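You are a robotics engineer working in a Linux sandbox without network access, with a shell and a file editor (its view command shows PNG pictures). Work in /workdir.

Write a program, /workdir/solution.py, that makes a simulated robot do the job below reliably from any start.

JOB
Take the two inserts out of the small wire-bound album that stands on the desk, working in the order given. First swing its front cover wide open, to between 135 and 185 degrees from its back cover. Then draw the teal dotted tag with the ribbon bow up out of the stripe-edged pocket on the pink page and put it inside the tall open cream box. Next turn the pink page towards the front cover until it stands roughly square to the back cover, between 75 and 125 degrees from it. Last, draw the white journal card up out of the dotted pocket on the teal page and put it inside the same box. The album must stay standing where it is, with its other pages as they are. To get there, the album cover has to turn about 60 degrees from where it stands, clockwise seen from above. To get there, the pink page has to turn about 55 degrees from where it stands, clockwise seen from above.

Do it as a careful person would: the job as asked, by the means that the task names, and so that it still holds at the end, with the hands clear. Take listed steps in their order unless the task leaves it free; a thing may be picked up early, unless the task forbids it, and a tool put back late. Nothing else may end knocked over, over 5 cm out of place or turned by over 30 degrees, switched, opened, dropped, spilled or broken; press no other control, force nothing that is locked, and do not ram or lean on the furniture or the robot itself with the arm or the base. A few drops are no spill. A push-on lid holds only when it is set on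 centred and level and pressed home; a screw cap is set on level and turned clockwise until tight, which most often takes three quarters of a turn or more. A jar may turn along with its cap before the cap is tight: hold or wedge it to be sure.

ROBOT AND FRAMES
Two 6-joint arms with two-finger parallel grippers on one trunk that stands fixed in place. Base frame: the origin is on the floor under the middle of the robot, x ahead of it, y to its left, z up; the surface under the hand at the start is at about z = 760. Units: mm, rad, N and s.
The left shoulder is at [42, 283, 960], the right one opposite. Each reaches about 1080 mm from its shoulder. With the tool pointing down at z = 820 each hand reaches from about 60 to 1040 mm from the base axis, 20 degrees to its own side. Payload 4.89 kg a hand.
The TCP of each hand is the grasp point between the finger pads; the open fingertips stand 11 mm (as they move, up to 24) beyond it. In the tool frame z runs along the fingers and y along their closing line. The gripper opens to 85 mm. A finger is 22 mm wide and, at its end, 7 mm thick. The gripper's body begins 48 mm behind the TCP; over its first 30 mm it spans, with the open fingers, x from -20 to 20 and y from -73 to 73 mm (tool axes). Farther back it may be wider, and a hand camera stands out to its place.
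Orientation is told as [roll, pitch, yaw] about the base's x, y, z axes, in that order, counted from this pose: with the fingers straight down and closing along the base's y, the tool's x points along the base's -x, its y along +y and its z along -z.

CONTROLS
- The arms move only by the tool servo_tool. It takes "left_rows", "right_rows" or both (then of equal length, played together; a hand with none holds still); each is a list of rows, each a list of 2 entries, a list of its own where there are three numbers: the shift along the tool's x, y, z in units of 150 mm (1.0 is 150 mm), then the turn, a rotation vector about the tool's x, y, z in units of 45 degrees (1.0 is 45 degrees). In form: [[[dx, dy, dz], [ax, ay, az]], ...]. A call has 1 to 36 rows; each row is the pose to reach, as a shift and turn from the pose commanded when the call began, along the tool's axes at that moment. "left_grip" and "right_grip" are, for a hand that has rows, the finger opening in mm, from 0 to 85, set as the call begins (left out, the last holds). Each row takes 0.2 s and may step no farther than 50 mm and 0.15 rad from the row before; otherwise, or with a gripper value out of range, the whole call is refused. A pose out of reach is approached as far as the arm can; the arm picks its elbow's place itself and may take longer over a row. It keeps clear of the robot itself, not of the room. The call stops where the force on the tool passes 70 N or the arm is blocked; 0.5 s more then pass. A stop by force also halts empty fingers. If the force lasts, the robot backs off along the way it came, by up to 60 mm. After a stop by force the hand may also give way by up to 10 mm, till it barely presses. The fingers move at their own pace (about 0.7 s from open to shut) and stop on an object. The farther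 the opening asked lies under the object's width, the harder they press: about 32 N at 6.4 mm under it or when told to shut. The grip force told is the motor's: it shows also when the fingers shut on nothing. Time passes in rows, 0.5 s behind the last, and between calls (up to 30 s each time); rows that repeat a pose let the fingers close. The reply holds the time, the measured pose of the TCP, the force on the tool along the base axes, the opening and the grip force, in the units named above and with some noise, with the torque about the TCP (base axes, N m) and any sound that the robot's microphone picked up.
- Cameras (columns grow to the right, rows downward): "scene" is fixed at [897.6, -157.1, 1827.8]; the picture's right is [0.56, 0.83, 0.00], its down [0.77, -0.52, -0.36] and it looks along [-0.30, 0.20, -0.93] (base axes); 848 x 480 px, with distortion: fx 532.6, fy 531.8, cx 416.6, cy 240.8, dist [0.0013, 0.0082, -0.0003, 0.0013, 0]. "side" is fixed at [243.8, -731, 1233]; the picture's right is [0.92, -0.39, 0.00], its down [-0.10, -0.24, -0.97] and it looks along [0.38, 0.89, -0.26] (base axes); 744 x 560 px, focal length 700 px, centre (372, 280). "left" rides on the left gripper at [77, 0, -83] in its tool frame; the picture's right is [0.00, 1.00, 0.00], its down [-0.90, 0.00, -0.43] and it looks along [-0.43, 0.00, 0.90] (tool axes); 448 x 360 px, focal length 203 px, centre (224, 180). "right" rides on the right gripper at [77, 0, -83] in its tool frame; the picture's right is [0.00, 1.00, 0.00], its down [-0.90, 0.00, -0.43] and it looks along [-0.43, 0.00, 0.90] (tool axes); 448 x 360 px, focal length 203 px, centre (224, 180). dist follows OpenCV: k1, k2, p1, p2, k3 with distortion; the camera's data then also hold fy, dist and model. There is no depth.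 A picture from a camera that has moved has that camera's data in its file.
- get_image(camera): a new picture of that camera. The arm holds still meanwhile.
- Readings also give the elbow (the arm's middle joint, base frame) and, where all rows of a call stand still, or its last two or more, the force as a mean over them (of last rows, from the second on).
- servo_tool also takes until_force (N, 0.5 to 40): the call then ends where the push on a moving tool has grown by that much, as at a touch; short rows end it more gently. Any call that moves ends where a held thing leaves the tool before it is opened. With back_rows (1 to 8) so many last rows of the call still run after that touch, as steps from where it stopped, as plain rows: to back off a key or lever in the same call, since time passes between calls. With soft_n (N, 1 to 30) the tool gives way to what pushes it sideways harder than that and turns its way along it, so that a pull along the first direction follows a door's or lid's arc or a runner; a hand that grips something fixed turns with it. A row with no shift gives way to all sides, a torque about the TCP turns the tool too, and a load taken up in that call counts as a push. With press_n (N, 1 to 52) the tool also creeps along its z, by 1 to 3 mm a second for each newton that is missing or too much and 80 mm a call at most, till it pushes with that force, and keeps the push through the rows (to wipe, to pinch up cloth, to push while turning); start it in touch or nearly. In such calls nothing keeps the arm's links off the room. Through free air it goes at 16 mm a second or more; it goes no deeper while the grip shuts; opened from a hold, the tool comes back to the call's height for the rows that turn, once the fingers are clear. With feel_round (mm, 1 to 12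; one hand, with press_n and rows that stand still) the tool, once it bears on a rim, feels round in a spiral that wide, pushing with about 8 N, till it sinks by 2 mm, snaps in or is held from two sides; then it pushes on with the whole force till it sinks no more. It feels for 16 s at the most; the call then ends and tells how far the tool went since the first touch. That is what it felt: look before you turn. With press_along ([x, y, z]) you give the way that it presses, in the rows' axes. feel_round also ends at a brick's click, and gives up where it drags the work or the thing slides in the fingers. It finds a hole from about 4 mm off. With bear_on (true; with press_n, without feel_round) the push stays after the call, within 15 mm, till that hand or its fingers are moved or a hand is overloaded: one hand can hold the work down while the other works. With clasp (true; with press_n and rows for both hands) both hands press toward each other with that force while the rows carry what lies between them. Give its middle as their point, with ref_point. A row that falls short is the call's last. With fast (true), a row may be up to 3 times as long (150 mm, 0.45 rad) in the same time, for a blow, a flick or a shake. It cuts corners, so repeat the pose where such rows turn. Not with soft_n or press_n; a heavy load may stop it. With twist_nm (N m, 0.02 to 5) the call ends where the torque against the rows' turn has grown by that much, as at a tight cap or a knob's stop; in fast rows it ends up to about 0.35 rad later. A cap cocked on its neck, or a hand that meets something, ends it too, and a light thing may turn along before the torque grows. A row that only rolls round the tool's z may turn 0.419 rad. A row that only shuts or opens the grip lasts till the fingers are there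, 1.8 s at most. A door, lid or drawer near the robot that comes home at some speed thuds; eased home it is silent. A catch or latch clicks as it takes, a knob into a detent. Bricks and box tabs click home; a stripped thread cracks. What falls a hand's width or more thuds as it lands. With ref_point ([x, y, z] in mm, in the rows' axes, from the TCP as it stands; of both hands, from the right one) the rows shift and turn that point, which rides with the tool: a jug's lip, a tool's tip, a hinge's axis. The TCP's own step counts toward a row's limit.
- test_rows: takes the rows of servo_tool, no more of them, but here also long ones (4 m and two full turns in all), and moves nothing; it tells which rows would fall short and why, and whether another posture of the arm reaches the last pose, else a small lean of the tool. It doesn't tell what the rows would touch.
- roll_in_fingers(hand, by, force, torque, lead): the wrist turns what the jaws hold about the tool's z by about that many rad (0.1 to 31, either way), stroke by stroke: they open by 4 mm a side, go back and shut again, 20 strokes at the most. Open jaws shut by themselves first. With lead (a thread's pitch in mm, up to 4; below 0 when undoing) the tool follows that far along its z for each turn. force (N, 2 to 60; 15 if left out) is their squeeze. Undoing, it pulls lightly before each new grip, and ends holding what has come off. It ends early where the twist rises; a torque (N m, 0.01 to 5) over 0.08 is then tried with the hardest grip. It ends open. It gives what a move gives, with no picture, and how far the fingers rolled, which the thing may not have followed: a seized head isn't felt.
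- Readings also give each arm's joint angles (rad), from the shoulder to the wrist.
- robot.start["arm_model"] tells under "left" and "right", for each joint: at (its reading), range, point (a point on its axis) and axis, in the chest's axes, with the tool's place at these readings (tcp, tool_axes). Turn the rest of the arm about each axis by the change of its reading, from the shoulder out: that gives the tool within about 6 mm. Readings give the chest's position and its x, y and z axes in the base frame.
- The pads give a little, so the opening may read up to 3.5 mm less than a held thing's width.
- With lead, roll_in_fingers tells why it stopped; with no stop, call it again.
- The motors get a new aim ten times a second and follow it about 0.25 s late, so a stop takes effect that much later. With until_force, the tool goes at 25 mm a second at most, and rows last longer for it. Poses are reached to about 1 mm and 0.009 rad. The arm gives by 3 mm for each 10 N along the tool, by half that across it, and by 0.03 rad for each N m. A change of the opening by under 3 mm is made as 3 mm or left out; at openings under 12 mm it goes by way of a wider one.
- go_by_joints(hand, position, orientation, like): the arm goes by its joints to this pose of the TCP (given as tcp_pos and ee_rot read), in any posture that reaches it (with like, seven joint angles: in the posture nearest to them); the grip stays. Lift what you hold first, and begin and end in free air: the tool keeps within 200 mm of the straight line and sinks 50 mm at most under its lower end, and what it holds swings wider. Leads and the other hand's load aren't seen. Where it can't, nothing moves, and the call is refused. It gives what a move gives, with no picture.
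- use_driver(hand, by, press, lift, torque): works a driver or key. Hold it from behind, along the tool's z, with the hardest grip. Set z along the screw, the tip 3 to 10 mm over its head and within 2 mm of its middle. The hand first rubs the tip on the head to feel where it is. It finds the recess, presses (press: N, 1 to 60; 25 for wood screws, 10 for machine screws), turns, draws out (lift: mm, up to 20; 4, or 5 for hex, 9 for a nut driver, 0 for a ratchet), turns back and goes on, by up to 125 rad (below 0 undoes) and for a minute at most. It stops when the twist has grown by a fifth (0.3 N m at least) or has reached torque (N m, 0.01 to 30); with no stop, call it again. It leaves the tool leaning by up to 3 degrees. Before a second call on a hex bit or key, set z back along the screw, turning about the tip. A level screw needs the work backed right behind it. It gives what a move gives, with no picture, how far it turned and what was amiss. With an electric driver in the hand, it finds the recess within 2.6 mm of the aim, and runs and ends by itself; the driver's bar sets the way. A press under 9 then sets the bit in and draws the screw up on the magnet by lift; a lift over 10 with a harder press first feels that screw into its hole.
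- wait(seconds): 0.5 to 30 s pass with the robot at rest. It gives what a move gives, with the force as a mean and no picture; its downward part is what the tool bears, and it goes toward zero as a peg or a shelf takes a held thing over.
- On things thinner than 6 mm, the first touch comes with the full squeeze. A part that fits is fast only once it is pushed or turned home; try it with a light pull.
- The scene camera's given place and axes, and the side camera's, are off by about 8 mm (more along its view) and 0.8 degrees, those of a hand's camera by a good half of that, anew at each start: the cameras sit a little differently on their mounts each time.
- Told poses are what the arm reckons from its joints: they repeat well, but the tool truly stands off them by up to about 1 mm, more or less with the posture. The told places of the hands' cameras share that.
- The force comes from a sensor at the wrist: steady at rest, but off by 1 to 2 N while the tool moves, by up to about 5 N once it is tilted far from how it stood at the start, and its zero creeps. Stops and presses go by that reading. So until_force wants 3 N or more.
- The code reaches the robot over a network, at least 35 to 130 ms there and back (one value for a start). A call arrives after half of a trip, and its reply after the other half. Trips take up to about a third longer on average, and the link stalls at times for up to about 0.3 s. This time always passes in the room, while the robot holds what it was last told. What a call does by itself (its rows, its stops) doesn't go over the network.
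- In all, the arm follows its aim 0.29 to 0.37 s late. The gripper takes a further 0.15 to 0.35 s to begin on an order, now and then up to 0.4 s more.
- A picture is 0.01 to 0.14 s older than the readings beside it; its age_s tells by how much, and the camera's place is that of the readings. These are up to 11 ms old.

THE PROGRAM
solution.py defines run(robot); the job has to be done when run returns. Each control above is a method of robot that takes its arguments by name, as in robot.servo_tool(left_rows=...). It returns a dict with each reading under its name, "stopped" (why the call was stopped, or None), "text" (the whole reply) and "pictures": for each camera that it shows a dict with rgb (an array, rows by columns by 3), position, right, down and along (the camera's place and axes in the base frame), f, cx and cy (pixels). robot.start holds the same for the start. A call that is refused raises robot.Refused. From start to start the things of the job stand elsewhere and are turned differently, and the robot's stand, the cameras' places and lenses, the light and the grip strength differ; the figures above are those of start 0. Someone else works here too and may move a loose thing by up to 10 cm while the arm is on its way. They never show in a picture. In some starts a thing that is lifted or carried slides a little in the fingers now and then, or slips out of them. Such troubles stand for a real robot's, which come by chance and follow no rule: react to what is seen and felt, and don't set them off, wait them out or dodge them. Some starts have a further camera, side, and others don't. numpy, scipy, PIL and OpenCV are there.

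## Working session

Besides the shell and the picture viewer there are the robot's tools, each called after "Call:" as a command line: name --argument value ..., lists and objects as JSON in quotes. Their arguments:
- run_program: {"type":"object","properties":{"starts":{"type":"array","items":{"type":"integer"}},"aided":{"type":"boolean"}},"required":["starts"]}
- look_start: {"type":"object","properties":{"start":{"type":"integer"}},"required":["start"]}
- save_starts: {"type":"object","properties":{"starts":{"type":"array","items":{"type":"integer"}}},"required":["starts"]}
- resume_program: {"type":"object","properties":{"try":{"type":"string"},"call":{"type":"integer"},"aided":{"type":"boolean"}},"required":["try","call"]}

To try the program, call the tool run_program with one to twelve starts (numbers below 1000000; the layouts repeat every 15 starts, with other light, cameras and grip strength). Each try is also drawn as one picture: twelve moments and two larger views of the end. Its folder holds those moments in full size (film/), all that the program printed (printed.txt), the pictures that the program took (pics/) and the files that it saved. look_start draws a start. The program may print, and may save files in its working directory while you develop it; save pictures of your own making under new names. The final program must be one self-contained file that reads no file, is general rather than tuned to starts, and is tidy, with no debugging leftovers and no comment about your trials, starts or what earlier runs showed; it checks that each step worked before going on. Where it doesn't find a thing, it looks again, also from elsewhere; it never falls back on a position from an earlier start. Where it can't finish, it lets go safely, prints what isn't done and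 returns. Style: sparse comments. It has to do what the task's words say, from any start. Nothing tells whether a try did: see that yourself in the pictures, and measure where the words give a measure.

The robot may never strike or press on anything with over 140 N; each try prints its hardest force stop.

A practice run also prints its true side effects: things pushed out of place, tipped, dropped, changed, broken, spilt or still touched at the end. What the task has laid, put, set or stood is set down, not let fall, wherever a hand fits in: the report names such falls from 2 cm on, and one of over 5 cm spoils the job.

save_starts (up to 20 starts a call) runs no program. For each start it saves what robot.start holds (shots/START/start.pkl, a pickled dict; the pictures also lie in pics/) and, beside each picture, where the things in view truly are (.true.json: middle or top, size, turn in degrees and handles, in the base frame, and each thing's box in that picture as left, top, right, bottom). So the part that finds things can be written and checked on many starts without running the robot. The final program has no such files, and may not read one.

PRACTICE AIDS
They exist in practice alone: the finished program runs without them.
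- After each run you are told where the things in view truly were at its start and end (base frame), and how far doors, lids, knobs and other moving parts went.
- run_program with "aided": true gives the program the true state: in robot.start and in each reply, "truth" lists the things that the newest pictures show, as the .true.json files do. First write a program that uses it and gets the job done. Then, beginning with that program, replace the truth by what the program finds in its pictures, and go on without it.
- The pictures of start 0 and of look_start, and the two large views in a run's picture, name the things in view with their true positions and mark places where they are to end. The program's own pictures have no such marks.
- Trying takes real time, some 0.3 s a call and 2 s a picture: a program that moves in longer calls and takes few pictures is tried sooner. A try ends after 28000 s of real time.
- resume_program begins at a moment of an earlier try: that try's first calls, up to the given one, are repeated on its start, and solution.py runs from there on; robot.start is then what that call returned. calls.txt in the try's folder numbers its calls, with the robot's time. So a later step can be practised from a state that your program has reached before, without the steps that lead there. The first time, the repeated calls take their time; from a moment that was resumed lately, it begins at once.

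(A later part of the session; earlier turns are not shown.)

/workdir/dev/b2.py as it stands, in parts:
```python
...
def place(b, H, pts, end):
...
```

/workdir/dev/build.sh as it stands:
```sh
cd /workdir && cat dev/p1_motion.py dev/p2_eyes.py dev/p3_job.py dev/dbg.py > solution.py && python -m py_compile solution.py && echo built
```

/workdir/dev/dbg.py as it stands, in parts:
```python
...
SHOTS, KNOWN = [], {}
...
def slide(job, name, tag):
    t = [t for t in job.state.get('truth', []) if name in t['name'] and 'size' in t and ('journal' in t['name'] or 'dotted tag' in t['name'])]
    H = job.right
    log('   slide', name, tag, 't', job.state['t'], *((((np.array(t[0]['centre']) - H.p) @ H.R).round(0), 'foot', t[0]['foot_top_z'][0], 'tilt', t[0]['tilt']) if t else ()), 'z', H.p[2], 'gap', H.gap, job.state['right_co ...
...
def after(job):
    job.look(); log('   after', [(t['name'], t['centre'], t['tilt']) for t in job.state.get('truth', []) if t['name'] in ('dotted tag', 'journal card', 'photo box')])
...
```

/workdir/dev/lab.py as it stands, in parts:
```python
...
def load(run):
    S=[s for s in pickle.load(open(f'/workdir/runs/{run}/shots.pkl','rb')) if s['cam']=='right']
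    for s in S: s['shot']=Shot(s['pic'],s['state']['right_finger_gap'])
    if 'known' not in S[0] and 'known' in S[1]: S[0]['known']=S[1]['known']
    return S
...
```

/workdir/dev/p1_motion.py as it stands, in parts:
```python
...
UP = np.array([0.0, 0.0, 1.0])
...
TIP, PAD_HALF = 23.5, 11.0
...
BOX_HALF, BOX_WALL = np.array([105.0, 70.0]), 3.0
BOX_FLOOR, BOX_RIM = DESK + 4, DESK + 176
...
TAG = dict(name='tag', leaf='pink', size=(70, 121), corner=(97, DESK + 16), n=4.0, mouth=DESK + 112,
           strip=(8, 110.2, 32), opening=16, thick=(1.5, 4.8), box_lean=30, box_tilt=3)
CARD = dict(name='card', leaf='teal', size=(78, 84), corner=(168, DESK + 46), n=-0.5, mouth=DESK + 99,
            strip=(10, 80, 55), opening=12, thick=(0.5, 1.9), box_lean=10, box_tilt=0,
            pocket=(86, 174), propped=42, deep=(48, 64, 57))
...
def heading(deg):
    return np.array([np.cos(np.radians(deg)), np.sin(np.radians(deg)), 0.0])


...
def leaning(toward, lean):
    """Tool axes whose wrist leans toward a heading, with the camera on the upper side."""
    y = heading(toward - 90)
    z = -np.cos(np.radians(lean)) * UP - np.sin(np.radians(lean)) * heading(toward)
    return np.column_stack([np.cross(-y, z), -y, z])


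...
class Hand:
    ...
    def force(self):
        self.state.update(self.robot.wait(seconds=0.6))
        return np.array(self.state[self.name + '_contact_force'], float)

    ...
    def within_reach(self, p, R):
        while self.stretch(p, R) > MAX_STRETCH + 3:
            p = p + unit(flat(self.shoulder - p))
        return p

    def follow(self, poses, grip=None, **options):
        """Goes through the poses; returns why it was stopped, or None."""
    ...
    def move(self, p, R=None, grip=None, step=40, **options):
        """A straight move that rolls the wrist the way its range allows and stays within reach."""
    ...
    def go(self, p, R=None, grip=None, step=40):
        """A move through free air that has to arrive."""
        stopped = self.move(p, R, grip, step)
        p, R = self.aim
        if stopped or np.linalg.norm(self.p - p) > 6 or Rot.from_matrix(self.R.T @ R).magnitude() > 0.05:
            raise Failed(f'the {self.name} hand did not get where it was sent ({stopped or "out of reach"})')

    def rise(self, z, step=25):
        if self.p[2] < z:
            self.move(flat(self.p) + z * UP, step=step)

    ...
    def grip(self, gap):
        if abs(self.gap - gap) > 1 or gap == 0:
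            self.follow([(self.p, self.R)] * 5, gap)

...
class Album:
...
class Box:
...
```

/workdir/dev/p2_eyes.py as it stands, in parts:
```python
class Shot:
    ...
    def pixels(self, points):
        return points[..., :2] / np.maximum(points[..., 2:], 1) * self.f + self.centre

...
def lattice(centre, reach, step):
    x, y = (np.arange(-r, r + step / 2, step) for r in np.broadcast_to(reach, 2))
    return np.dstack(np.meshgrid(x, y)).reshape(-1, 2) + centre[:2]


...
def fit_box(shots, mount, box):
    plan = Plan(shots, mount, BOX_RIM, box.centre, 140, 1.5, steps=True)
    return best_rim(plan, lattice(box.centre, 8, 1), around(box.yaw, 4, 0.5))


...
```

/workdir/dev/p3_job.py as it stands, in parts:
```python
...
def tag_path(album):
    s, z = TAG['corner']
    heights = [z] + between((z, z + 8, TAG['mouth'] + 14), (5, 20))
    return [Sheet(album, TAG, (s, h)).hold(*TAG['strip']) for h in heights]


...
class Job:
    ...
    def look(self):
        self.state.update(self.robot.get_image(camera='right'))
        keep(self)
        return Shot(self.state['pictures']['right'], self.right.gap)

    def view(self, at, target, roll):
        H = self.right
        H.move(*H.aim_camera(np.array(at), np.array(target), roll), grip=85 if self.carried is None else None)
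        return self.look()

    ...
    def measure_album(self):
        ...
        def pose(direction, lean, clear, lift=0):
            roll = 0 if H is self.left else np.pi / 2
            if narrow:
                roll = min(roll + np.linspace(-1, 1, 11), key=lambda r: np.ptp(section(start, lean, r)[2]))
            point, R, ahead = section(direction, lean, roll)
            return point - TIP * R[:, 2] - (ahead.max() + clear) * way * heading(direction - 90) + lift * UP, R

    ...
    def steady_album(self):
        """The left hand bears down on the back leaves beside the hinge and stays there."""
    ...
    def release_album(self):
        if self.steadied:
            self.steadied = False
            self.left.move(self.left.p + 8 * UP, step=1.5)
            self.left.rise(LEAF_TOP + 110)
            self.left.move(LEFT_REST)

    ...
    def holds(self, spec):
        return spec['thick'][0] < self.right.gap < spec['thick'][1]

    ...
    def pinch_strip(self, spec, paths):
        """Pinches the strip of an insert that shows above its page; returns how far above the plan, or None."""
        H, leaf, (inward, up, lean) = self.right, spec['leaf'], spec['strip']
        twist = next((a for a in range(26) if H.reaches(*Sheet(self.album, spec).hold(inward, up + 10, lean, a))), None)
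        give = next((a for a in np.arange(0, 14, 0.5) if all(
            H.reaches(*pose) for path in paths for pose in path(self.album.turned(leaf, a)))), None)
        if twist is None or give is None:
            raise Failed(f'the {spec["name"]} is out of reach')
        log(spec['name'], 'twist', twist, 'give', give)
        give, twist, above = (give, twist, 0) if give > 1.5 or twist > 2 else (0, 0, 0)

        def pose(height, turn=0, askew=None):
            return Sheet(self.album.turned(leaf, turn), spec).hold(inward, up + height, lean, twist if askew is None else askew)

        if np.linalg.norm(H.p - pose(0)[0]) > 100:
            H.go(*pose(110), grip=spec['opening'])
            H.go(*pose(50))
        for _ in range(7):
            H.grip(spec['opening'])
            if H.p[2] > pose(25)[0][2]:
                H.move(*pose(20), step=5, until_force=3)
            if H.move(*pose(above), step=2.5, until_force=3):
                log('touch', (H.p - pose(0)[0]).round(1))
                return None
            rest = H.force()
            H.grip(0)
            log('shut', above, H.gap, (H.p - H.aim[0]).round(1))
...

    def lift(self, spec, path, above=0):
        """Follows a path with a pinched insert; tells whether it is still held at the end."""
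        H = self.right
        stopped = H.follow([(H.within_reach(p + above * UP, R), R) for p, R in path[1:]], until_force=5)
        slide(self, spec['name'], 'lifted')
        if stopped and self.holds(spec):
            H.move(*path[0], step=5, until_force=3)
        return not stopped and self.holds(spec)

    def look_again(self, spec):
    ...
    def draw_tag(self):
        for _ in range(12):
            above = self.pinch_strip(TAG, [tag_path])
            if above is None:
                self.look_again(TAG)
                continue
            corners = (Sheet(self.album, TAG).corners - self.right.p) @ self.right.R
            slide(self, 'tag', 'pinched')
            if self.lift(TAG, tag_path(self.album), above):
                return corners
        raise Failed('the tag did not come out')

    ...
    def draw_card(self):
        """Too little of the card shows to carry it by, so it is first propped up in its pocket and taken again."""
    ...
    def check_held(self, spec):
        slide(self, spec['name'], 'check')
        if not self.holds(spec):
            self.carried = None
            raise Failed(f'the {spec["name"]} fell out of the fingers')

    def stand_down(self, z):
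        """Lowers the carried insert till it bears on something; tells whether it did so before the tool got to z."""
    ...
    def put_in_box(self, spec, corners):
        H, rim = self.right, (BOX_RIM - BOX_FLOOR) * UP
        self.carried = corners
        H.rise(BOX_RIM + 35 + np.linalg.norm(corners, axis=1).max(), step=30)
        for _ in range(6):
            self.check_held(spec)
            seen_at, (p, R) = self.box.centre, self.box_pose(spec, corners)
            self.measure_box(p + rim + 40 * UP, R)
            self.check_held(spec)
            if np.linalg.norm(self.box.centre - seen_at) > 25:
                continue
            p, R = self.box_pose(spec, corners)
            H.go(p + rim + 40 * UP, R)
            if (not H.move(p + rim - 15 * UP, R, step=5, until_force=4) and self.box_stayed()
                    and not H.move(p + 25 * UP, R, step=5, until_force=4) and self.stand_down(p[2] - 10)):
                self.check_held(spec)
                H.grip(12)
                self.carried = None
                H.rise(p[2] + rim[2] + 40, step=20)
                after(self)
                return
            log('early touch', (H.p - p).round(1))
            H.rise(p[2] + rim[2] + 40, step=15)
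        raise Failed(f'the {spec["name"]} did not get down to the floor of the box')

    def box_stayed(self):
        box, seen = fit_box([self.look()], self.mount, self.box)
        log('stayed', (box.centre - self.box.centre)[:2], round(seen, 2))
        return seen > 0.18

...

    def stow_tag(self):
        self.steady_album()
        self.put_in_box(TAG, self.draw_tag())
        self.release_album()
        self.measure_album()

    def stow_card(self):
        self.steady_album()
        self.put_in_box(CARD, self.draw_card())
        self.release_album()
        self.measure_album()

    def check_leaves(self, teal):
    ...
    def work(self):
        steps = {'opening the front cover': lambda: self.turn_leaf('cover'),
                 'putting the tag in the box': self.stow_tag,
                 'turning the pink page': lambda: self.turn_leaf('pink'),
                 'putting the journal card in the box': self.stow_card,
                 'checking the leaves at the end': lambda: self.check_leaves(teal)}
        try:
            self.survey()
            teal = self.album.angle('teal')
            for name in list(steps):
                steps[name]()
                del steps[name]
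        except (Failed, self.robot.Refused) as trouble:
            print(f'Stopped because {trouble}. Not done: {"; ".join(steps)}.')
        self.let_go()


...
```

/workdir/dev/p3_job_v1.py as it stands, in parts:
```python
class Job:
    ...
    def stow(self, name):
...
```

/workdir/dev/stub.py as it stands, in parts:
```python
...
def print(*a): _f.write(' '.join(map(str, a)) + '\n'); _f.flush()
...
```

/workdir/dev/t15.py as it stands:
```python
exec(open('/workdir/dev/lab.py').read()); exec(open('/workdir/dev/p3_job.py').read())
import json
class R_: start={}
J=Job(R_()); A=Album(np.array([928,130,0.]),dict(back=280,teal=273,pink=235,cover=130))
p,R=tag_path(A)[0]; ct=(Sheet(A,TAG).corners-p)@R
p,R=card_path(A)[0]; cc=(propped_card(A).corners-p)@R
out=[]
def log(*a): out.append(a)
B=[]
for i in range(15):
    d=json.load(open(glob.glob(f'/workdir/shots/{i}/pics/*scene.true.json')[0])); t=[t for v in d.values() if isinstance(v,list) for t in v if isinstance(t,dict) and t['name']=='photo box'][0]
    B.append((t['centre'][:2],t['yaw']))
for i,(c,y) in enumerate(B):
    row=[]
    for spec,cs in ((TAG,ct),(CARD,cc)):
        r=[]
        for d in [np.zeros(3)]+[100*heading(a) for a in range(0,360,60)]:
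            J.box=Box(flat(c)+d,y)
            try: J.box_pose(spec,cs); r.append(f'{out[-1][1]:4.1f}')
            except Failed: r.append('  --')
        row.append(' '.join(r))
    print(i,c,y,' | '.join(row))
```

```bash
cd /workdir; cp dev/p3_job.py dev/p3_job_v3.py; python - <<'E'
p='dev/p1_motion.py'; s=open(p).read()
s=s.replace("strip=(8, 110.2, 32), opening=16, thick=(1.5, 4.8), box_lean=30, box_tilt=3)","strip=(12, 110.2, 34), opening=16, thick=(1.5, 4.8), firm=2.95, box_lean=31, box_tilt=3)")
open(p,'w').write(s)

p='dev/p2_eyes.py'; s=open(p).read()
s+='''

def changed_floor(before, after, mount, box):
    """The area of the box's floor that differs between two pictures taken from the same place."""
    at, axes = after.pose(mount)
    spots = lattice(np.zeros(2), BOX_HALF - 8, 2) @ box.axes.T + box.centre + BOX_FLOOR * UP
    u, v = np.clip(after.pixels((spots - at) @ axes), 0, np.array(after.clear.shape[::-1]) - 1).astype(int).T
    change = cv2.GaussianBlur(np.log((after.rgb + 12.0) / (before.rgb + 12.0)), None, 2)
    change = np.abs(change - np.median(change, axis=(0, 1))).max(2)
    return 4 * np.count_nonzero((change[v, u] > 0.12) & (after.clear[v, u] > 0))
'''
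open(p,'w').write(s)

p='dev/p3_job.py'; s=open(p).read()
def rep(a,b):
    global s
    assert s.count(a)==1,(s.count(a),a)
    s=s.replace(a,b)
rep("""        give, twist, above = (give, twist, 0) if give > 1.5 or twist > 2 else (0, 0, 0)
""","""        if give <= 1.5 and twist <= 2:
            give = twist = 0
""")
rep("""            H.go(*pose(50))
        for _ in range(7):""","""            H.go(*pose(50))
        above = 0
        for _ in range(7):""")
rep('''    def lift(self, spec, path, above=0):
        """Follows a path with a pinched insert; tells whether it is still held at the end."""
        H = self.right
        stopped = H.follow([(H.within_reach(p + above * UP, R), R) for p, R in path[1:]], until_force=5)
        slide(self, spec['name'], 'lifted')
        if stopped and self.holds(spec):
            H.move(*path[0], step=5, until_force=3)
        return not stopped and self.holds(spec)
''','''    def lift(self, spec, path, above=0, least_gap=0):
        """Lifts a pinched insert; one that catches or is left hanging by its very edge is lowered again."""
        H = self.right
        stopped = H.follow([(H.within_reach(p + above * UP, R), R) for p, R in path[1:]], until_force=5)
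        slide(self, spec['name'], 'lifted')
        if self.holds(spec) and (stopped or H.gap < least_gap):
            H.move(*path[0], step=5, until_force=3)
            return False
        return self.holds(spec)
''')
rep('''            if self.lift(TAG, tag_path(self.album), above):
                return corners
''','''            path, least_gap = tag_path(self.album), min(self.right.gap - 0.25, TAG['firm'])
            if self.lift(TAG, path[:-5], above, least_gap) and self.lift(TAG, path[:1] + path[-5:], above):
                return corners
''')
rep('''            if (not H.move(p + rim - 15 * UP, R, step=5, until_force=4) and self.box_stayed()
                    and not H.move(p + 25 * UP, R, step=5, until_force=4) and self.stand_down(p[2] - 10)):
                self.check_held(spec)
                H.grip(12)
                self.carried = None
                H.rise(p[2] + rim[2] + 40, step=20)
                after(self)
                return
''','''            if not H.move(p + rim - 15 * UP, R, step=5, until_force=4):
                before = self.look()
                if (self.box_stayed(before) and not H.move(p + 25 * UP, R, step=5, until_force=4)
                        and self.stand_down(p[2] - 10)):
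                    self.check_held(spec)
                    H.grip(12)
                    self.carried = None
                    H.move(p + rim - 15 * UP, R, step=20)
                    area = changed_floor(before, self.look(), self.mount, self.box)
                    log('area', area)
                    H.rise(p[2] + rim[2] + 40)
                    return
''')
rep('''    def box_stayed(self):
        box, seen = fit_box([self.look()], self.mount, self.box)
''','''    def box_stayed(self, shot):
        box, seen = fit_box([shot], self.mount, self.box)
''')
rep('''    def stow_tag(self):
        self.steady_album()
        self.put_in_box(TAG, self.draw_tag())
        self.release_album()
        self.measure_album()

    def stow_card(self):
        self.steady_album()
        self.put_in_box(CARD, self.draw_card())
        self.release_album()
        self.measure_album()
''','''    def stow(self, spec, draw):
        self.steady_album()
        self.put_in_box(spec, draw())
        self.release_album()
        self.measure_album()
''')
rep("self.stow_tag,","lambda: self.stow(TAG, self.draw_tag),")
rep("self.stow_card,","lambda: self.stow(CARD, self.draw_card),")
open(p,'w').write(s)
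E
sh dev/build.sh; python dev/t15.py | tail -20
```

```text
built
0 [521.0, -136.0] 136.0  9.9  9.9  9.9  9.9  9.9  9.9  9.9 |  9.9  9.8  9.9  9.9  9.9  9.9  9.9
1 [504.0, -192.0] 113.0  9.9  9.9  9.9  9.9  9.9  9.9  9.9 |  9.9  9.9  9.9  9.9  9.9  9.9  9.9
2 [518.0, -291.0] 124.0  9.9  9.9  9.9  9.9  9.9  9.9  9.9 |  9.8  9.8  9.9  9.9  9.8  9.9  9.9
3 [626.0, -67.0] 155.0  9.9  9.9  9.9  9.9  9.9  9.9  9.9 |  9.9  9.9  9.9  9.8  9.9  9.9  9.9
4 [582.0, -358.0] 38.0 10.0 10.0 10.0 10.0 10.0  9.9  9.9 | 10.0 10.0 10.0 10.0 10.0 10.0 10.0
5 [521.0, -288.0] 85.0  9.9  9.9  9.9  9.9  9.9  9.9  9.9 |  9.9  9.9  9.9  9.9  9.9  9.9  9.9
6 [574.0, -240.0] -4.0 10.0 10.0  9.9  9.9 10.0 10.0 10.0 |  9.9  9.9  9.9  9.9  9.9  9.9  9.9
7 [461.0, -75.0] 89.0  9.9  9.9  9.9 10.0  9.9  9.9  9.9 |  9.9  9.9 10.0 10.0 10.0  9.9  9.9
8 [640.0, -17.0] -49.0  9.8  9.8  9.3  8.8  9.9  9.9  9.8 |  9.9  9.9  9.9  9.9  9.9  9.9  9.9
9 [534.0, -546.0] 120.0  9.9  9.9  9.9  9.9  9.9  9.9  9.9 |  9.9  9.9  9.9  9.9  9.9  9.9  9.9
10 [557.0, -216.0] 68.0  9.9  9.9 10.0 10.0  9.9  9.9  9.9 |  9.9  9.9 10.0 10.0 10.0  9.9  9.9
11 [566.0, -188.0] 115.0  9.9  9.9  9.9  9.9  9.9  9.9  9.9 |  9.9  9.9  9.9  9.9  9.9  9.9  9.9
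12 [520.0, -195.0] 138.0  9.9  9.9  9.9  9.9  9.9  9.9  9.9 |  9.9  9.9  9.9  9.9  9.8  9.9  9.9
13 [563.0, -116.0] 82.0  9.9  9.9  9.9  9.9  9.9  9.9  9.9 |  9.9  9.9 10.0 10.0  9.9  9.9  9.9
14 [540.0, -432.0] 95.0  9.9  9.9  9.9  9.9  9.9  9.9  9.9 |  9.9  9.9  9.9  9.9  9.9  9.8  9.9
```

Call:
run_program --starts '[60,61,62,63,64,66,70,74]' --aided true

```text
start 60: the program ran to its end; ended at 290 s after 147 calls; force stops 0; side effects: none; picture: runs/037_start60/film.png
truly, at the start (base frame, mm): album cover middle [826.0, 135.0, 822.0], turned to 100.0 degrees (shut 0.0, open 194.0); dotted tag middle [890.0, 80.0, 840.0], turned -125.0 degrees; photo box middle [521.0, -136.0, 848.0], turned 136.0 degrees; pink page middle [875.0, 55.0, 820.0], turned to 45.0 degrees (shut 0.0, open 186.0); journal card middle [937.0, 1.0, 848.0], turned -86.0 degrees
truly, at the end (base frame, mm): album cover middle [864.0, 210.0, 822.0], turned to 149.7 degrees (shut 0.0, open 194.0); dotted tag middle [483.0, -118.0, 766.0], turned 54.0 degrees; photo box middle [521.0, -136.0, 848.0], turned 136.0 degrees; pink page middle [835.0, 130.0, 820.0], turned to 100.7 degrees (shut 0.0, open 186.0); journal card middle [489.0, -104.0, 766.0], turned 46.0 degrees; scrapbook layout middle [1055.0, -85.0, 913.0], turned -90.0 degrees; teal page middle [937.0, 31.0, 823.0], turned to 5.9 degrees (shut 0.0, open 182.0); gold dotted page middle [946.0, 34.0, 826.0], turned to 2.5 degrees (shut 0.0, open 178.0); scrapbook album middle [944.0, 38.0, 822.0], turned -90.0 degrees; glue stick middle [1160.0, -60.0, 1231.0], turned -90.0 degrees; lid middle [996.0, -340.0, 856.0], turned -112.0 degrees; glue stick cap middle [1160.0, -60.0, 1271.0],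 turned -90.0 degrees; pencil middle [1150.0, 80.0, 1194.0], turned -84.0 degrees; white paint bottle middle [996.0, -340.0, 810.0], turned -112.0 degrees; buttons drawer middle [1221.0, -152.0, 1109.0], slid to 0.0 (shut 0.0, open 240.0); lid middle [1012.0, -386.0, 856.0], turned -80.0 degrees
truly, parts that move: album cover turns from 0 (shut) to 194 (open) degrees: 100 at the start, 100 to 149.8 on the way, 149.7 at the end; pink page turns from 0 (shut) to 186 (open) degrees: 45 at the start, 44.4 to 100.7 on the way, 100.7 at the end; teal page turns from 0 (shut) to 182 (open) degrees: 6.8 at the start, 5.9 to 6.8 on the way, 5.9 at the end; gold dotted page turns from 0 (shut) to 178 (open) degrees: 3.2 at the start, 2.5 to 3.2 on the way, 2.5 at the end; clips drawer slides from 0 (shut) to 240 (open) mm: -0 at the start, -0 to -0 on the way, -0 at the end; gold drawer slides from 0 (shut) to 240 (open) mm: 0 at the start, 0 to 0 on the way, 0 at the end; twine drawer slides from 0 (shut) to 240 (open) mm: 0 at the start, 0 to 0 on the way, 0 at the end; brads drawer slides from 0 (shut) to 240 (open) mm: -0 at the start, -0 to -0 on the way, -0 at the end

start 61: the program ran to its end; ended at 115 s after 61 calls; force stops 0; side effects: none; picture: runs/037_start61/film.png
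truly, at the start (base frame, mm): album cover middle [826.0, 135.0, 822.0], turned to 100.0 degrees (shut 0.0, open 194.0); dotted tag middle [890.0, 81.0, 840.0], turned -125.0 degrees; photo box middle [504.0, -192.0, 848.0], turned 113.0 degrees; pink page middle [875.0, 56.0, 820.0], turned to 45.0 degrees (shut 0.0, open 186.0); journal card middle [937.0, 1.0, 848.0], turned -86.0 degrees
truly, at the end (base frame, mm): album cover middle [863.0, 209.0, 822.0], turned to 148.6 degrees (shut 0.0, open 194.0); dotted tag middle [746.0, -32.0, 762.0], turned -22.0 degrees; photo box middle [504.0, -192.0, 848.0], turned 113.0 degrees; pink page middle [872.0, 57.0, 820.0], turned to 46.7 degrees (shut 0.0, open 186.0); journal card middle [937.0, 1.0, 848.0], turned -86.0 degrees
truly, parts that move: album cover turns from 0 (shut) to 194 (open) degrees: 100 at the start, 100 to 148.6 on the way, 148.6 at the end; pink page turns from 0 (shut) to 186 (open) degrees: 45 at the start, 45 to 46.8 on the way, 46.7 at the end; teal page turns from 0 (shut) to 182 (open) degrees: 6.8 at the start, 6.6 to 6.8 on the way, 6.6 at the end; gold dotted page turns from 0 (shut) to 178 (open) degrees: 3.2 at the start, 3 to 3.2 on the way, 3 at the end; clips drawer slides from 0 (shut) to 240 (open) mm: -0 at the start, -0 to -0 on the way, -0 at the end; gold drawer slides from 0 (shut) to 240 (open) mm: 0 at the start, 0 to 0 on the way, 0 at the end; twine drawer slides from 0 (shut) to 240 (open) mm: 0 at the start, 0 to 0 on the way, 0 at the end; brads drawer slides from 0 (shut) to 240 (open) mm: -0 at the start, -0 to -0 on the way, -0 at the end
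Stopped because the tag fell out of the fingers. Not done: putting the tag in the box; turning the pink page; putting the journal card in the box; checking the leaves at the end.

start 62: the program ran to its end; ended at 285 s after 143 calls; force stops 0; side effects: none; picture: runs/037_start62/film.png
truly, at the start (base frame, mm): album cover middle [826.0, 135.0, 822.0], turned to 100.0 degrees (shut 0.0, open 194.0); dotted tag middle [890.0, 80.0, 840.0], turned -125.0 degrees; photo box middle [518.0, -291.0, 848.0], turned 124.0 degrees; pink page middle [875.0, 55.0, 820.0], turned to 45.0 degrees (shut 0.0, open 186.0); journal card middle [937.0, 1.0, 848.0], turned -86.0 degrees
truly, at the end (base frame, mm): album cover middle [864.0, 210.0, 822.0], turned to 149.2 degrees (shut 0.0, open 194.0); dotted tag middle [482.0, -267.0, 766.0], turned 42.0 degrees; photo box middle [518.0, -291.0, 848.0], turned 124.0 degrees; pink page middle [835.0, 131.0, 820.0], turned to 100.6 degrees (shut 0.0, open 186.0); journal card middle [546.0, -327.0, 766.0], turned -146.0 degrees; scrapbook layout middle [1055.0, -85.0, 913.0], turned -90.0 degrees; teal page middle [936.0, 31.0, 823.0], turned to 6.5 degrees (shut 0.0, open 182.0); gold dotted page middle [946.0, 34.0, 826.0], turned to 2.4 degrees (shut 0.0, open 178.0); scrapbook album middle [944.0, 38.0, 822.0], turned -90.0 degrees; lid middle [996.0, -340.0, 856.0], turned -112.0 degrees; glue stick middle [1160.0, -60.0, 1231.0], turned -90.0 degrees; glue stick cap middle [1160.0, -60.0, 1271.0], turned -90.0 degrees; pencil middle [1150.0, 80.0, 1194.0], turned -84.0 degrees; white paint bottle middle [996.0, -340.0, 810.0], turned -112.0 degrees; buttons drawer middle [1221.0, -152.0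, 1109.0], slid to 0.0 (shut 0.0, open 240.0); lid middle [1012.0, -386.0, 856.0], turned -80.0 degrees
truly, parts that move: album cover turns from 0 (shut) to 194 (open) degrees: 100 at the start, 100 to 149.3 on the way, 149.2 at the end; pink page turns from 0 (shut) to 186 (open) degrees: 45 at the start, 44.8 to 100.6 on the way, 100.6 at the end; teal page turns from 0 (shut) to 182 (open) degrees: 6.8 at the start, 6.2 to 6.8 on the way, 6.5 at the end; gold dotted page turns from 0 (shut) to 178 (open) degrees: 3.2 at the start, 2.4 to 3.2 on the way, 2.4 at the end; clips drawer slides from 0 (shut) to 240 (open) mm: -0 at the start, -0 to -0 on the way, -0 at the end; gold drawer slides from 0 (shut) to 240 (open) mm: 0 at the start, 0 to 0 on the way, 0 at the end; twine drawer slides from 0 (shut) to 240 (open) mm: 0 at the start, 0 to 0 on the way, 0 at the end; brads drawer slides from 0 (shut) to 240 (open) mm: -0 at the start, -0 to -0 on the way, -0 at the end

start 63: the program ran to its end; ended at 270 s after 147 calls; force stops 0; side effects: none; picture: runs/037_start63/film.png
truly, at the start (base frame, mm): album cover middle [776.0, 135.0, 822.0], turned to 100.0 degrees (shut 0.0, open 194.0); dotted tag middle [840.0, 80.0, 840.0], turned -125.0 degrees; photo box middle [626.0, -67.0, 848.0], turned 155.0 degrees; pink page middle [825.0, 55.0, 820.0], turned to 45.0 degrees (shut 0.0, open 186.0); journal card middle [887.0, 1.0, 848.0], turned -86.0 degrees; lamp shade middle [900.0, 434.0, 1289.0], turned to 0.0 degrees (shut 0.0, open 360.0); metal table lamp middle [900.0, 434.0, 1081.0], turned -90.0 degrees
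truly, at the end (base frame, mm): album cover middle [814.0, 210.0, 822.0], turned to 149.5 degrees (shut 0.0, open 194.0); dotted tag middle [596.0, -39.0, 765.0], turned -123.0 degrees; photo box middle [626.0, -67.0, 848.0], turned 155.0 degrees; pink page middle [786.0, 130.0, 820.0], turned to 100.7 degrees (shut 0.0, open 186.0); journal card middle [667.0, -96.0, 766.0], turned -116.0 degrees; scrapbook layout middle [1005.0, -85.0, 913.0], turned -90.0 degrees; teal page middle [887.0, 31.0, 823.0], turned to 6.3 degrees (shut 0.0, open 182.0); gold dotted page middle [897.0, 34.0, 826.0], turned to 2.2 degrees (shut 0.0, open 178.0); scrapbook album middle [894.0, 38.0, 822.0], turned -89.0 degrees; lid middle [946.0, -340.0, 856.0], turned -112.0 degrees; glue stick middle [1110.0, -60.0, 1231.0], turned -90.0 degrees; glue stick cap middle [1110.0, -60.0, 1271.0], turned -90.0 degrees; pencil middle [1100.0, 80.0, 1194.0], turned -84.0 degrees; white paint bottle middle [946.0, -340.0, 810.0], turned -112.0 degrees; buttons drawer middle [1171.0, -152.0, 1109.0], slid to 0.0 (shut 0.0, open 240.0); lid middle [962.0, -386.0, 856.0], turned -80.0 degrees
truly, parts that move: album cover turns from 0 (shut) to 194 (open) degrees: 100 at the start, 100 to 149.6 on the way, 149.5 at the end; pink page turns from 0 (shut) to 186 (open) degrees: 45 at the start, 44.8 to 100.7 on the way, 100.7 at the end; lamp shade turns from 0 (shut) to 360 (open) degrees: 0 at the start, 0 to 0 on the way, 0 at the end; teal page turns from 0 (shut) to 182 (open) degrees: 6.8 at the start, 6.1 to 6.8 on the way, 6.3 at the end; gold dotted page turns from 0 (shut) to 178 (open) degrees: 3.2 at the start, 2.2 to 3.2 on the way, 2.2 at the end; gold drawer slides from 0 (shut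) to 240 (open) mm: 0 at the start, 0 to 0 on the way, 0 at the end; buttons drawer slides from 0 (shut) to 240 (open) mm: 0 at the start, 0 to 0 on the way, 0 at the end; clips drawer slides from 0 (shut) to 240 (open) mm: -0 at the start, -0 to -0 on the way, -0 at the end

start 64: the program ran to its end; ended at 309 s after 167 calls; force stops 0; side effects: none; picture: runs/037_start64/film.png
truly, at the start (base frame, mm): album cover middle [826.0, 85.0, 822.0], turned to 100.0 degrees (shut 0.0, open 194.0); dotted tag middle [890.0, 30.0, 840.0], turned -125.0 degrees; photo box middle [582.0, -358.0, 848.0], turned 38.0 degrees; pink page middle [875.0, 5.0, 820.0], turned to 45.0 degrees (shut 0.0, open 186.0); journal card middle [937.0, -49.0, 848.0], turned -86.0 degrees
truly, at the end (base frame, mm): album cover middle [864.0, 160.0, 822.0], turned to 150.0 degrees (shut 0.0, open 194.0); dotted tag middle [603.0, -322.0, 766.0], turned -44.0 degrees; photo box middle [582.0, -358.0, 848.0], turned 38.0 degrees; pink page middle [835.0, 81.0, 820.0], turned to 101.5 degrees (shut 0.0, open 186.0); journal card middle [619.0, -329.0, 766.0], turned -52.0 degrees; scrapbook layout middle [1055.0, -135.0, 913.0], turned -90.0 degrees; teal page middle [937.0, -19.0, 823.0], turned to 6.1 degrees (shut 0.0, open 182.0); gold dotted page middle [946.0, -16.0, 826.0], turned to 2.2 degrees (shut 0.0, open 178.0); scrapbook album middle [944.0, -12.0, 822.0], turned -89.0 degrees; glue stick middle [1160.0, -110.0, 1231.0], turned -90.0 degrees; lid middle [996.0, -390.0, 856.0], turned -112.0 degrees; pencil middle [1150.0, 30.0, 1194.0], turned -84.0 degrees; glue stick cap middle [1160.0, -110.0, 1271.0], turned -90.0 degrees; white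 paint bottle middle [996.0, -390.0, 810.0], turned -112.0 degrees; buttons drawer middle [1221.0, -202.0, 1109.0], slid to 0.0 (shut 0.0, open 240.0); lid middle [1012.0, -436.0, 856.0], turned -80.0 degrees
truly, parts that move: album cover turns from 0 (shut) to 194 (open) degrees: 100 at the start, 100 to 150.7 on the way, 150 at the end; pink page turns from 0 (shut) to 186 (open) degrees: 45 at the start, 45 to 101.5 on the way, 101.5 at the end; teal page turns from 0 (shut) to 182 (open) degrees: 6.8 at the start, 6.1 to 6.8 on the way, 6.1 at the end; gold dotted page turns from 0 (shut) to 178 (open) degrees: 3.2 at the start, 2.2 to 3.2 on the way, 2.2 at the end; clips drawer slides from 0 (shut) to 240 (open) mm: -0 at the start, -0 to -0 on the way, -0 at the end; gold drawer slides from 0 (shut) to 240 (open) mm: 0 at the start, 0 to 0 on the way, 0 at the end; twine drawer slides from 0 (shut) to 240 (open) mm: 0 at the start, 0 to 0 on the way, 0 at the end; brads drawer slides from 0 (shut) to 240 (open) mm: -0 at the start, -0 to -0 on the way, -0 at the end

start 66: the program ran to its end; ended at 288 s after 150 calls; force stops 0; side effects: none; picture: runs/037_start66/film.png
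truly, at the start (base frame, mm): album cover middle [826.0, 185.0, 822.0], turned to 100.0 degrees (shut 0.0, open 194.0); dotted tag middle [890.0, 131.0, 840.0], turned -125.0 degrees; photo box middle [574.0, -240.0, 848.0], turned -4.0 degrees; pink page middle [875.0, 106.0, 820.0], turned to 45.0 degrees (shut 0.0, open 186.0); journal card middle [937.0, 51.0, 848.0], turned -86.0 degrees
truly, at the end (base frame, mm): album cover middle [863.0, 259.0, 822.0], turned to 148.6 degrees (shut 0.0, open 194.0); dotted tag middle [537.0, -211.0, 765.0], turned -102.0 degrees; photo box middle [574.0, -240.0, 848.0], turned -4.0 degrees; pink page middle [836.0, 180.0, 820.0], turned to 100.5 degrees (shut 0.0, open 186.0); journal card middle [619.0, -239.0, 766.0], turned -94.0 degrees; scrapbook layout middle [1055.0, -35.0, 913.0], turned -90.0 degrees; teal page middle [931.0, 81.0, 823.0], turned to 9.6 degrees (shut 0.0, open 182.0); gold dotted page middle [947.0, 84.0, 826.0], turned to 2.3 degrees (shut 0.0, open 178.0); scrapbook album middle [944.0, 88.0, 822.0], turned -90.0 degrees; lid middle [996.0, -290.0, 856.0], turned -112.0 degrees; pencil middle [1150.0, 130.0, 1194.0], turned -84.0 degrees; white paint bottle middle [996.0, -290.0, 810.0], turned -112.0 degrees; lid middle [1012.0, -336.0, 856.0], turned -80.0 degrees; buttons drawer middle [1221.0, -102.0, 1109.0], slid to 0.0 (shut 0.0, open 240.0); blank chipboard tag middle [788.0, -340.0, 764.0], turned -87.0 degrees; brads drawer middle [1221.0, -102.0, 1009.0], slid to -0.0 (shut 0.0, open 240.0)
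truly, parts that move: album cover turns from 0 (shut) to 194 (open) degrees: 100 at the start, 100 to 148.8 on the way, 148.6 at the end; pink page turns from 0 (shut) to 186 (open) degrees: 45 at the start, 44.4 to 100.5 on the way, 100.5 at the end; teal page turns from 0 (shut) to 182 (open) degrees: 6.8 at the start, 6.4 to 9.7 on the way, 9.6 at the end; gold dotted page turns from 0 (shut) to 178 (open) degrees: 3.2 at the start, 2.3 to 3.2 on the way, 2.3 at the end; clips drawer slides from 0 (shut) to 240 (open) mm: -0 at the start, -0 to -0 on the way, -0 at the end; gold drawer slides from 0 (shut) to 240 (open) mm: 0 at the start, 0 to 0 on the way, 0 at the end; twine drawer slides from 0 (shut) to 240 (open) mm: 0 at the start, 0 to 0 on the way, 0 at the end; brads drawer slides from 0 (shut) to 240 (open) mm: -0 at the start, -0 to -0 on the way, -0 at the end

start 70: the program ran to its end; ended at 320 s after 164 calls; force stops 0; side effects: none; picture: runs/037_start70/film.png
truly, at the start (base frame, mm): album cover middle [876.0, 135.0, 822.0], turned to 100.0 degrees (shut 0.0, open 194.0); dotted tag middle [940.0, 80.0, 840.0], turned -125.0 degrees; photo box middle [557.0, -216.0, 848.0], turned 68.0 degrees; pink page middle [925.0, 55.0, 820.0], turned to 45.0 degrees (shut 0.0, open 186.0); journal card middle [987.0, 1.0, 848.0], turned -86.0 degrees
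truly, at the end (base frame, mm): album cover middle [913.0, 209.0, 822.0], turned to 149.9 degrees (shut 0.0, open 194.0); dotted tag middle [562.0, -177.0, 766.0], turned -14.0 degrees; photo box middle [557.0, -216.0, 848.0], turned 68.0 degrees; pink page middle [885.0, 130.0, 820.0], turned to 101.3 degrees (shut 0.0, open 186.0); journal card middle [578.0, -174.0, 766.0], turned -22.0 degrees; scrapbook layout middle [1105.0, -85.0, 913.0], turned -90.0 degrees; teal page middle [985.0, 31.0, 823.0], turned to 8.4 degrees (shut 0.0, open 182.0); gold dotted page middle [997.0, 34.0, 826.0], turned to 2.7 degrees (shut 0.0, open 178.0); scrapbook album middle [995.0, 38.0, 822.0], turned -89.0 degrees; lid middle [1046.0, -340.0, 856.0], turned -112.0 degrees; glue stick middle [1210.0, -60.0, 1231.0], turned -90.0 degrees; white paint bottle middle [1046.0, -340.0, 810.0], turned -112.0 degrees; blank chipboard tag middle [838.0, -390.0, 764.0], turned -87.0 degrees; lid middle [1062.0, -386.0, 856.0], turned -80.0 degrees; glue stick cap middle [1210.0, -60.0, 1271.0], turned -90.0 degrees; pencil middle [1200.0, 80.0, 1194.0], turned -84.0 degrees
truly, parts that move: album cover turns from 0 (shut) to 194 (open) degrees: 100 at the start, 100 to 149.9 on the way, 149.9 at the end; pink page turns from 0 (shut) to 186 (open) degrees: 45 at the start, 44.8 to 101.3 on the way, 101.3 at the end; teal page turns from 0 (shut) to 182 (open) degrees: 6.8 at the start, 6.3 to 15.1 on the way, 8.4 at the end; gold dotted page turns from 0 (shut) to 178 (open) degrees: 3.2 at the start, 2.4 to 3.2 on the way, 2.7 at the end; clips drawer slides from 0 (shut) to 240 (open) mm: -0 at the start, -0 to -0 on the way, -0 at the end; gold drawer slides from 0 (shut) to 240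 (open) mm: 0 at the start, 0 to 0 on the way, 0 at the end; twine drawer slides from 0 (shut) to 240 (open) mm: 0 at the start, 0 to 0 on the way, 0 at the end; brads drawer slides from 0 (shut) to 240 (open) mm: -0 at the start, -0 to -0 on the way, -0 at the end

start 74: the program ran to its end; ended at 323 s after 160 calls; force stops 0; side effects: none; picture: runs/037_start74/film.png
truly, at the start (base frame, mm): album cover middle [876.0, 135.0, 822.0], turned to 100.0 degrees (shut 0.0, open 194.0); dotted tag middle [940.0, 80.0, 840.0], turned -125.0 degrees; photo box middle [540.0, -432.0, 848.0], turned 95.0 degrees; pink page middle [925.0, 55.0, 820.0], turned to 45.0 degrees (shut 0.0, open 186.0); journal card middle [987.0, 1.0, 848.0], turned -86.0 degrees
truly, at the end (base frame, mm): album cover middle [912.0, 209.0, 822.0], turned to 149.4 degrees (shut 0.0, open 194.0); dotted tag middle [522.0, -395.0, 766.0], turned 14.0 degrees; photo box middle [540.0, -432.0, 848.0], turned 95.0 degrees; pink page middle [885.0, 131.0, 820.0], turned to 101.6 degrees (shut 0.0, open 186.0); journal card middle [530.0, -387.0, 766.0], turned 6.0 degrees; teal page middle [984.0, 31.0, 823.0], turned to 8.6 degrees (shut 0.0, open 182.0); scrapbook layout middle [1105.0, -85.0, 913.0], turned -90.0 degrees; gold dotted page middle [997.0, 34.0, 826.0], turned to 2.6 degrees (shut 0.0, open 178.0); scrapbook album middle [995.0, 38.0, 822.0], turned -89.0 degrees; white paint bottle middle [1046.0, -340.0, 810.0], turned -112.0 degrees; blank chipboard tag middle [838.0, -390.0, 764.0], turned -87.0 degrees; pencil middle [1200.0, 80.0, 1194.0], turned -84.0 degrees
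truly, parts that move: album cover turns from 0 (shut) to 194 (open) degrees: 100 at the start, 100 to 149.4 on the way, 149.4 at the end; pink page turns from 0 (shut) to 186 (open) degrees: 45 at the start, 44.9 to 101.6 on the way, 101.6 at the end; teal page turns from 0 (shut) to 182 (open) degrees: 6.8 at the start, 6.2 to 15.3 on the way, 8.6 at the end; gold dotted page turns from 0 (shut) to 178 (open) degrees: 3.2 at the start, 2.2 to 3.2 on the way, 2.6 at the end; clips drawer slides from 0 (shut) to 240 (open) mm: -0 at the start, -0 to -0 on the way, -0 at the end; gold drawer slides from 0 (shut) to 240 (open) mm: 0 at the start, 0 to 0 on the way, 0 at the end; twine drawer slides from 0 (shut) to 240 (open) mm: 0 at the start, 0 to 0 on the way, 0 at the end; brads drawer slides from 0 (shut) to 240 (open) mm: -0 at the start, -0 to -0 on the way, -0 at the end
```

```bash
cd /workdir; tail -12 runs/037_start61/log.txt; tail -14 runs/037_start61/calls.txt; cat > dev/sl.py <<'E'
import glob,re,sys
for r in sorted(glob.glob(f'/workdir/runs/{sys.argv[1]}_start*')):
    L=open(r+'/log.txt').read().splitlines(); out=[]
    for l in L:
        m=re.match(r'\s*slide (tag|card) (\w+) t ([\d.]+) \[(.*?)\] foot ([\d.]+) tilt (\d+) z ([\d.]+) gap ([\d.]+)',l)
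        if m:
            v=[float(x) for x in m[4].split()]
            out.append(f"{m[2][:3]} g{-0.56*v[0]+0.83*v[2]:.0f} h{0.83*v[0]+0.56*v[2]:.0f} {m[8]}" if m[1]=='tag' else f"{m[2][:3]} {v[0]:.0f},{v[2]:.0f}"+('' if float(m[8])>0.5 else ' OUT'))
        elif re.match('area|STOP|early|touch',l): out.append(l[:60])
    print(r.split('/')[-1], '|'.join(out))
E
python dev/sl.py 037
```

```text
   alberr [-0.8 -0.1] [0.1 0.5 0.  0.3] lat [-0.1  0.7]
tag twist 0 give 0.0
shut 0 3.6 [-0.2 -0.   0.5]
null 0.66
   slide tag pinched t 82.9 [-18.   1.  75.] foot 776.0 tilt 0 z 912.3 gap 3.6 [0.9, 0.4, -0.3] 
   slide tag lifted t 87.6 [-18.  -0.  75.] foot 860.0 tilt 0 z 996.3 gap 3.6 [0.9, -0.7, -0.8] 
   slide tag lifted t 89.3 [-18.  -0.  75.] foot 885.0 tilt 0 z 1021.7 gap 3.6 [0.7, 0.3, -1.1] 
   slide tag check t 90.8 [-18.  -0.  75.] foot 983.0 tilt 1 z 1120.0 gap 3.6 [0.9, 0.5, -1.4] 
room 9.9 roll -0.1
rim [ 501. -196.] 113.5 0.45
   boxerr [-3. -4.] 0.5 at [504.0, -192.0, 848.0]
   slide tag check t 95.2 [-163.  125.  302.] foot 760.0 tilt 90 z 1116.2 gap 0.0 [-0.3, 0.5, -0.6] 
48 79.4 s wait
49 81.7 s servo_tool
50 82.9 s wait
51 87.6 s servo_tool
52 89.3 s servo_tool
53 90.8 s servo_tool
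54 95.2 s servo_tool
55 95.3 s get_image
56 97.6 s servo_tool
57 99.5 s servo_tool
58 101.0 s servo_tool
59 109.0 s servo_tool
60 113.2 s servo_tool
61 114.7 s servo_tool
037_start60 pin g73 h28 3.2|lif g73 h28 3.5|lif g73 h28 3.5|che g73 h28 3.5|che g73 h28 3.5|che g72 h28 3.5|area 9568|pin -26,69|pro -22,70|dee -25,42|lif -26,42|che -26,42|che -25,42|che -26,42|area 10024
037_start61 pin g72 h27 3.6|lif g72 h27 3.6|lif g72 h27 3.6|che g72 h27 3.6|che g342 h34 0.0
037_start62 pin g72 h27 3.2|lif g72 h27 3.6|lif g72 h27 3.6|che g72 h27 3.6|che g75 h30 3.2|che g75 h31 3.2|area 8928|pin -26,69|pro -25,72|dee -25,45|lif -25,45|che -25,44|che -25,44|che -24,44|area 10236
037_start63 pin g72 h28 3.1|lif g72 h28 3.5|lif g71 h29 3.5|che g72 h28 3.5|che g74 h26 3.5|che g74 h26 3.5|area 8920|pin -25,69|pro -22,70|dee -25,43|lif -26,43|che -31,44|che -31,43|che -32,43|area 6388
037_start64 pin g72 h26 3.2|lif g72 h26 3.2|lif g73 h25 3.2|che g72 h26 3.2|che g73 h25 3.5|che g73 h25 3.5|area 8568|pin -26,69|pro -58,95 OUT|dee -43,62 OUT|pin -25,71|pro -45,80 OUT|dee -45,59 OUT|pin -25,67|pro -22,69|dee -26,41|lif -26,42|che -25,41|che -26,42|che -26,42|area 9004
037_start66 pin g72 h29 3.6|lif g72 h29 3.6|lif g71 h30 3.6|che g71 h30 3.6|che g71 h29 3.6|che g72 h29 3.6|area 7368|pin -26,69|pro -22,70|dee -24,44|lif -24,44|che -25,44|che -24,43|che -24,43|area 6784
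037_start70 pin g72 h28 3.2|lif g72 h27 3.7|lif g72 h27 3.7|che g72 h27 3.7|che g75 h27 3.2|che g75 h28 3.2|area 7892|pin -25,70|pro -22,71|dee -24,44|lif -24,44|che -28,45|che -28,45|che -27,45|area 11040
037_start74 pin g73 h28 3.2|lif g73 h28 3.7|lif g73 h28 3.7|che g73 h28 3.7|che g73 h28 3.7|che g73 h28 3.7|area 7540|pin -25,71|pro -22,71|dee -24,45|lif -23,45|che -24,45|che -24,44|che -24,45|area 8892
```

```bash
cd /workdir; python - <<'E'
exec(open('dev/lab.py').read())
S=load('037_start61')
for s in S[-2:]: print(s['tag'], s['state']['t'], s['state']['right_tcp_pos'], s['state']['right_ee_rot'], s['known']['dotted tag'])
S2=load('037_start62'); s=[s for s in S2 if s['tag'].startswith('measure_box')][0]; print(s['state']['t'], s['state']['right_tcp_pos'])
E
ls runs/037_start61/film
```

```text
measure_album14 70.3 [911.9, -47.2, 995.5] [-0.028, 0.63, -1.741] {'name': 'dotted tag', 'centre': [890.0, 80.0, 840.0], 'size': [70.0, 3.0, 129.0], 'yaw': -124.0, 'tilt': 0, 'foot_top_z': [776.0, 904.0]}
measure_box15 95.2 [679.8, -93.6, 1116.2] [-0.171, 0.32, -0.174] {'name': 'dotted tag', 'centre': [746.0, -32.0, 762.0], 'size': [70.0, 3.0, 129.0], 'yaw': -22.0, 'tilt': 90, 'foot_top_z': [760.0, 763.0]}
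95.1 [633.6, -202.6, 1116.2]
00_0s.png
01_13s.png
02_18s.png
03_33s.png
04_46s.png
05_53s.png
06_66s.png
07_73s.png
08_88s.png
09_101s.png
10_109s.png
11_115s.png
```

View /workdir/runs/037_start61/film.png

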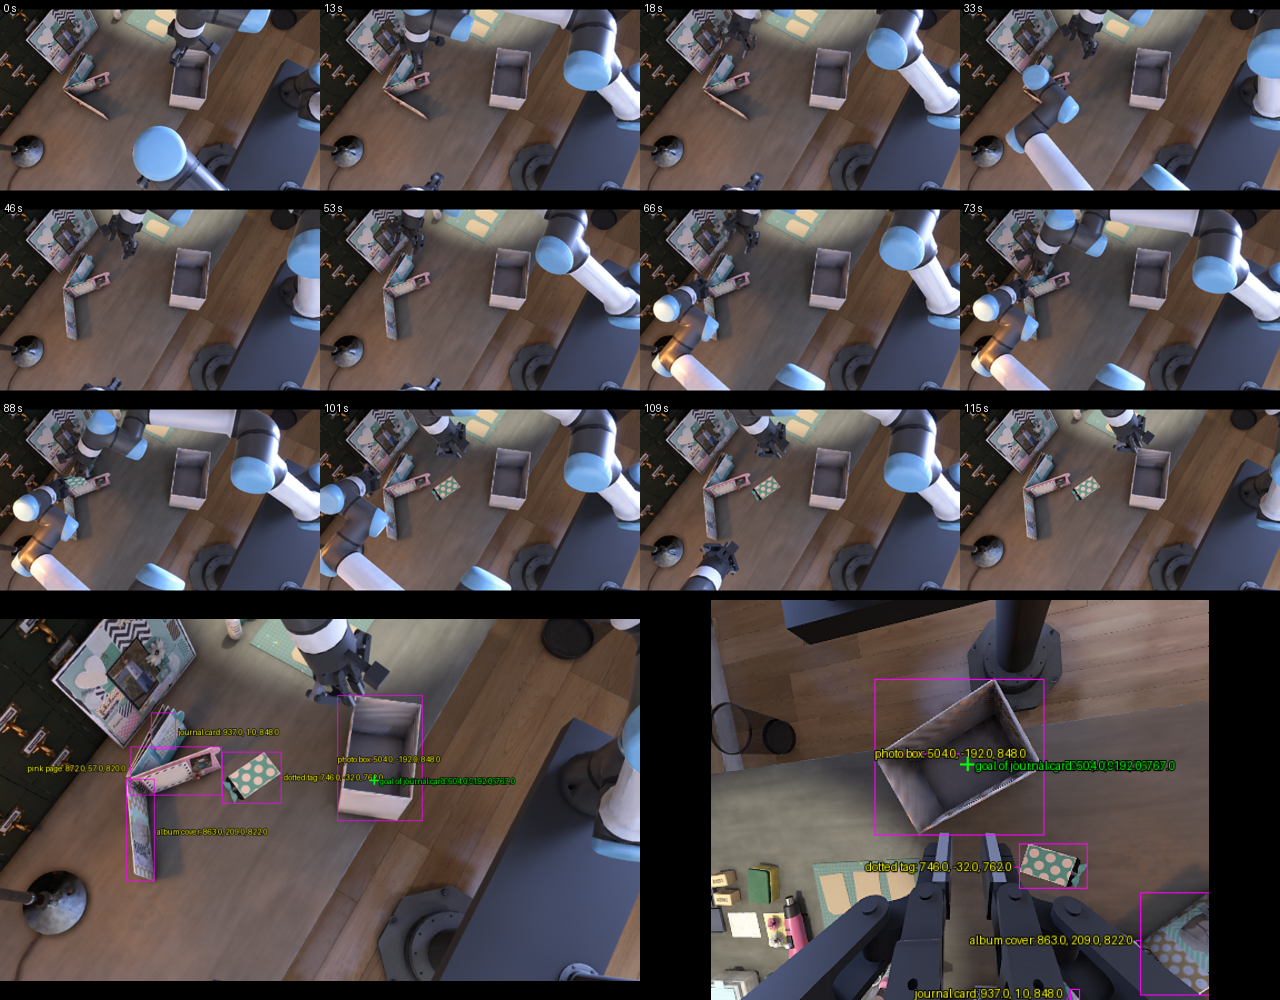

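```bash
cd /workdir; cat > /tmp/tail.py <<'E'
def run(robot):
    J = Job(robot); J.mount = np.zeros(6); J.steadied = True
    J.album = Album(np.array([927., 130, 0]), dict(back=280.4, gold=277, teal=273.5, pink=233.5, cover=131.3))
    J.box = Box(np.array([504., -192, 0]), 113)
    H = J.right
    J.release_album()
    for at in ((640, -150, 1090), (700, -60, 1080), (650, 50, 1100)):
        J.view(at, (746, -32, 760), 0.5)
    J.view((480, 0, 1120), (400, 0, 760), 0.5); J.view((480, 100, 1120), (400, 50, 760), 0.5)
    c, d = np.array([746., -32, 760]), 248
    R = leaning(d, 40)
    tip = lambda t: c + 30 * heading(d) - t * R[:, 2] + PAD_HALF * R[:, 0]
    H.go(tip(14) + 220 * UP, R, grip=80); H.go(tip(14) + 25 * UP, R)
    print(H.move(tip(14) - 8 * UP, R, step=1.5, until_force=3), H.p - tip(14), H.force())
    J.look()
    H.move(H.p + 1.5 * UP)
    H.grip(67); print(H.gap, H.force(), J.state['right_gripper_force'])
    print(H.move(H.p + 60 * UP, step=5), H.gap, J.state['right_gripper_force']); J.look(); print(KNOWN['dotted tag'])
    print(H.move(H.p + 100 * UP, leaning(d, 0)), H.gap); J.look(); print(KNOWN['dotted tag'])
    pickle.dump(SHOTS, open('shots.pkl', 'wb'))
E
cat dev/p1_motion.py dev/p2_eyes.py dev/p3_job.py dev/dbg.py /tmp/tail.py > solution.py
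```

```text
(no output)
```

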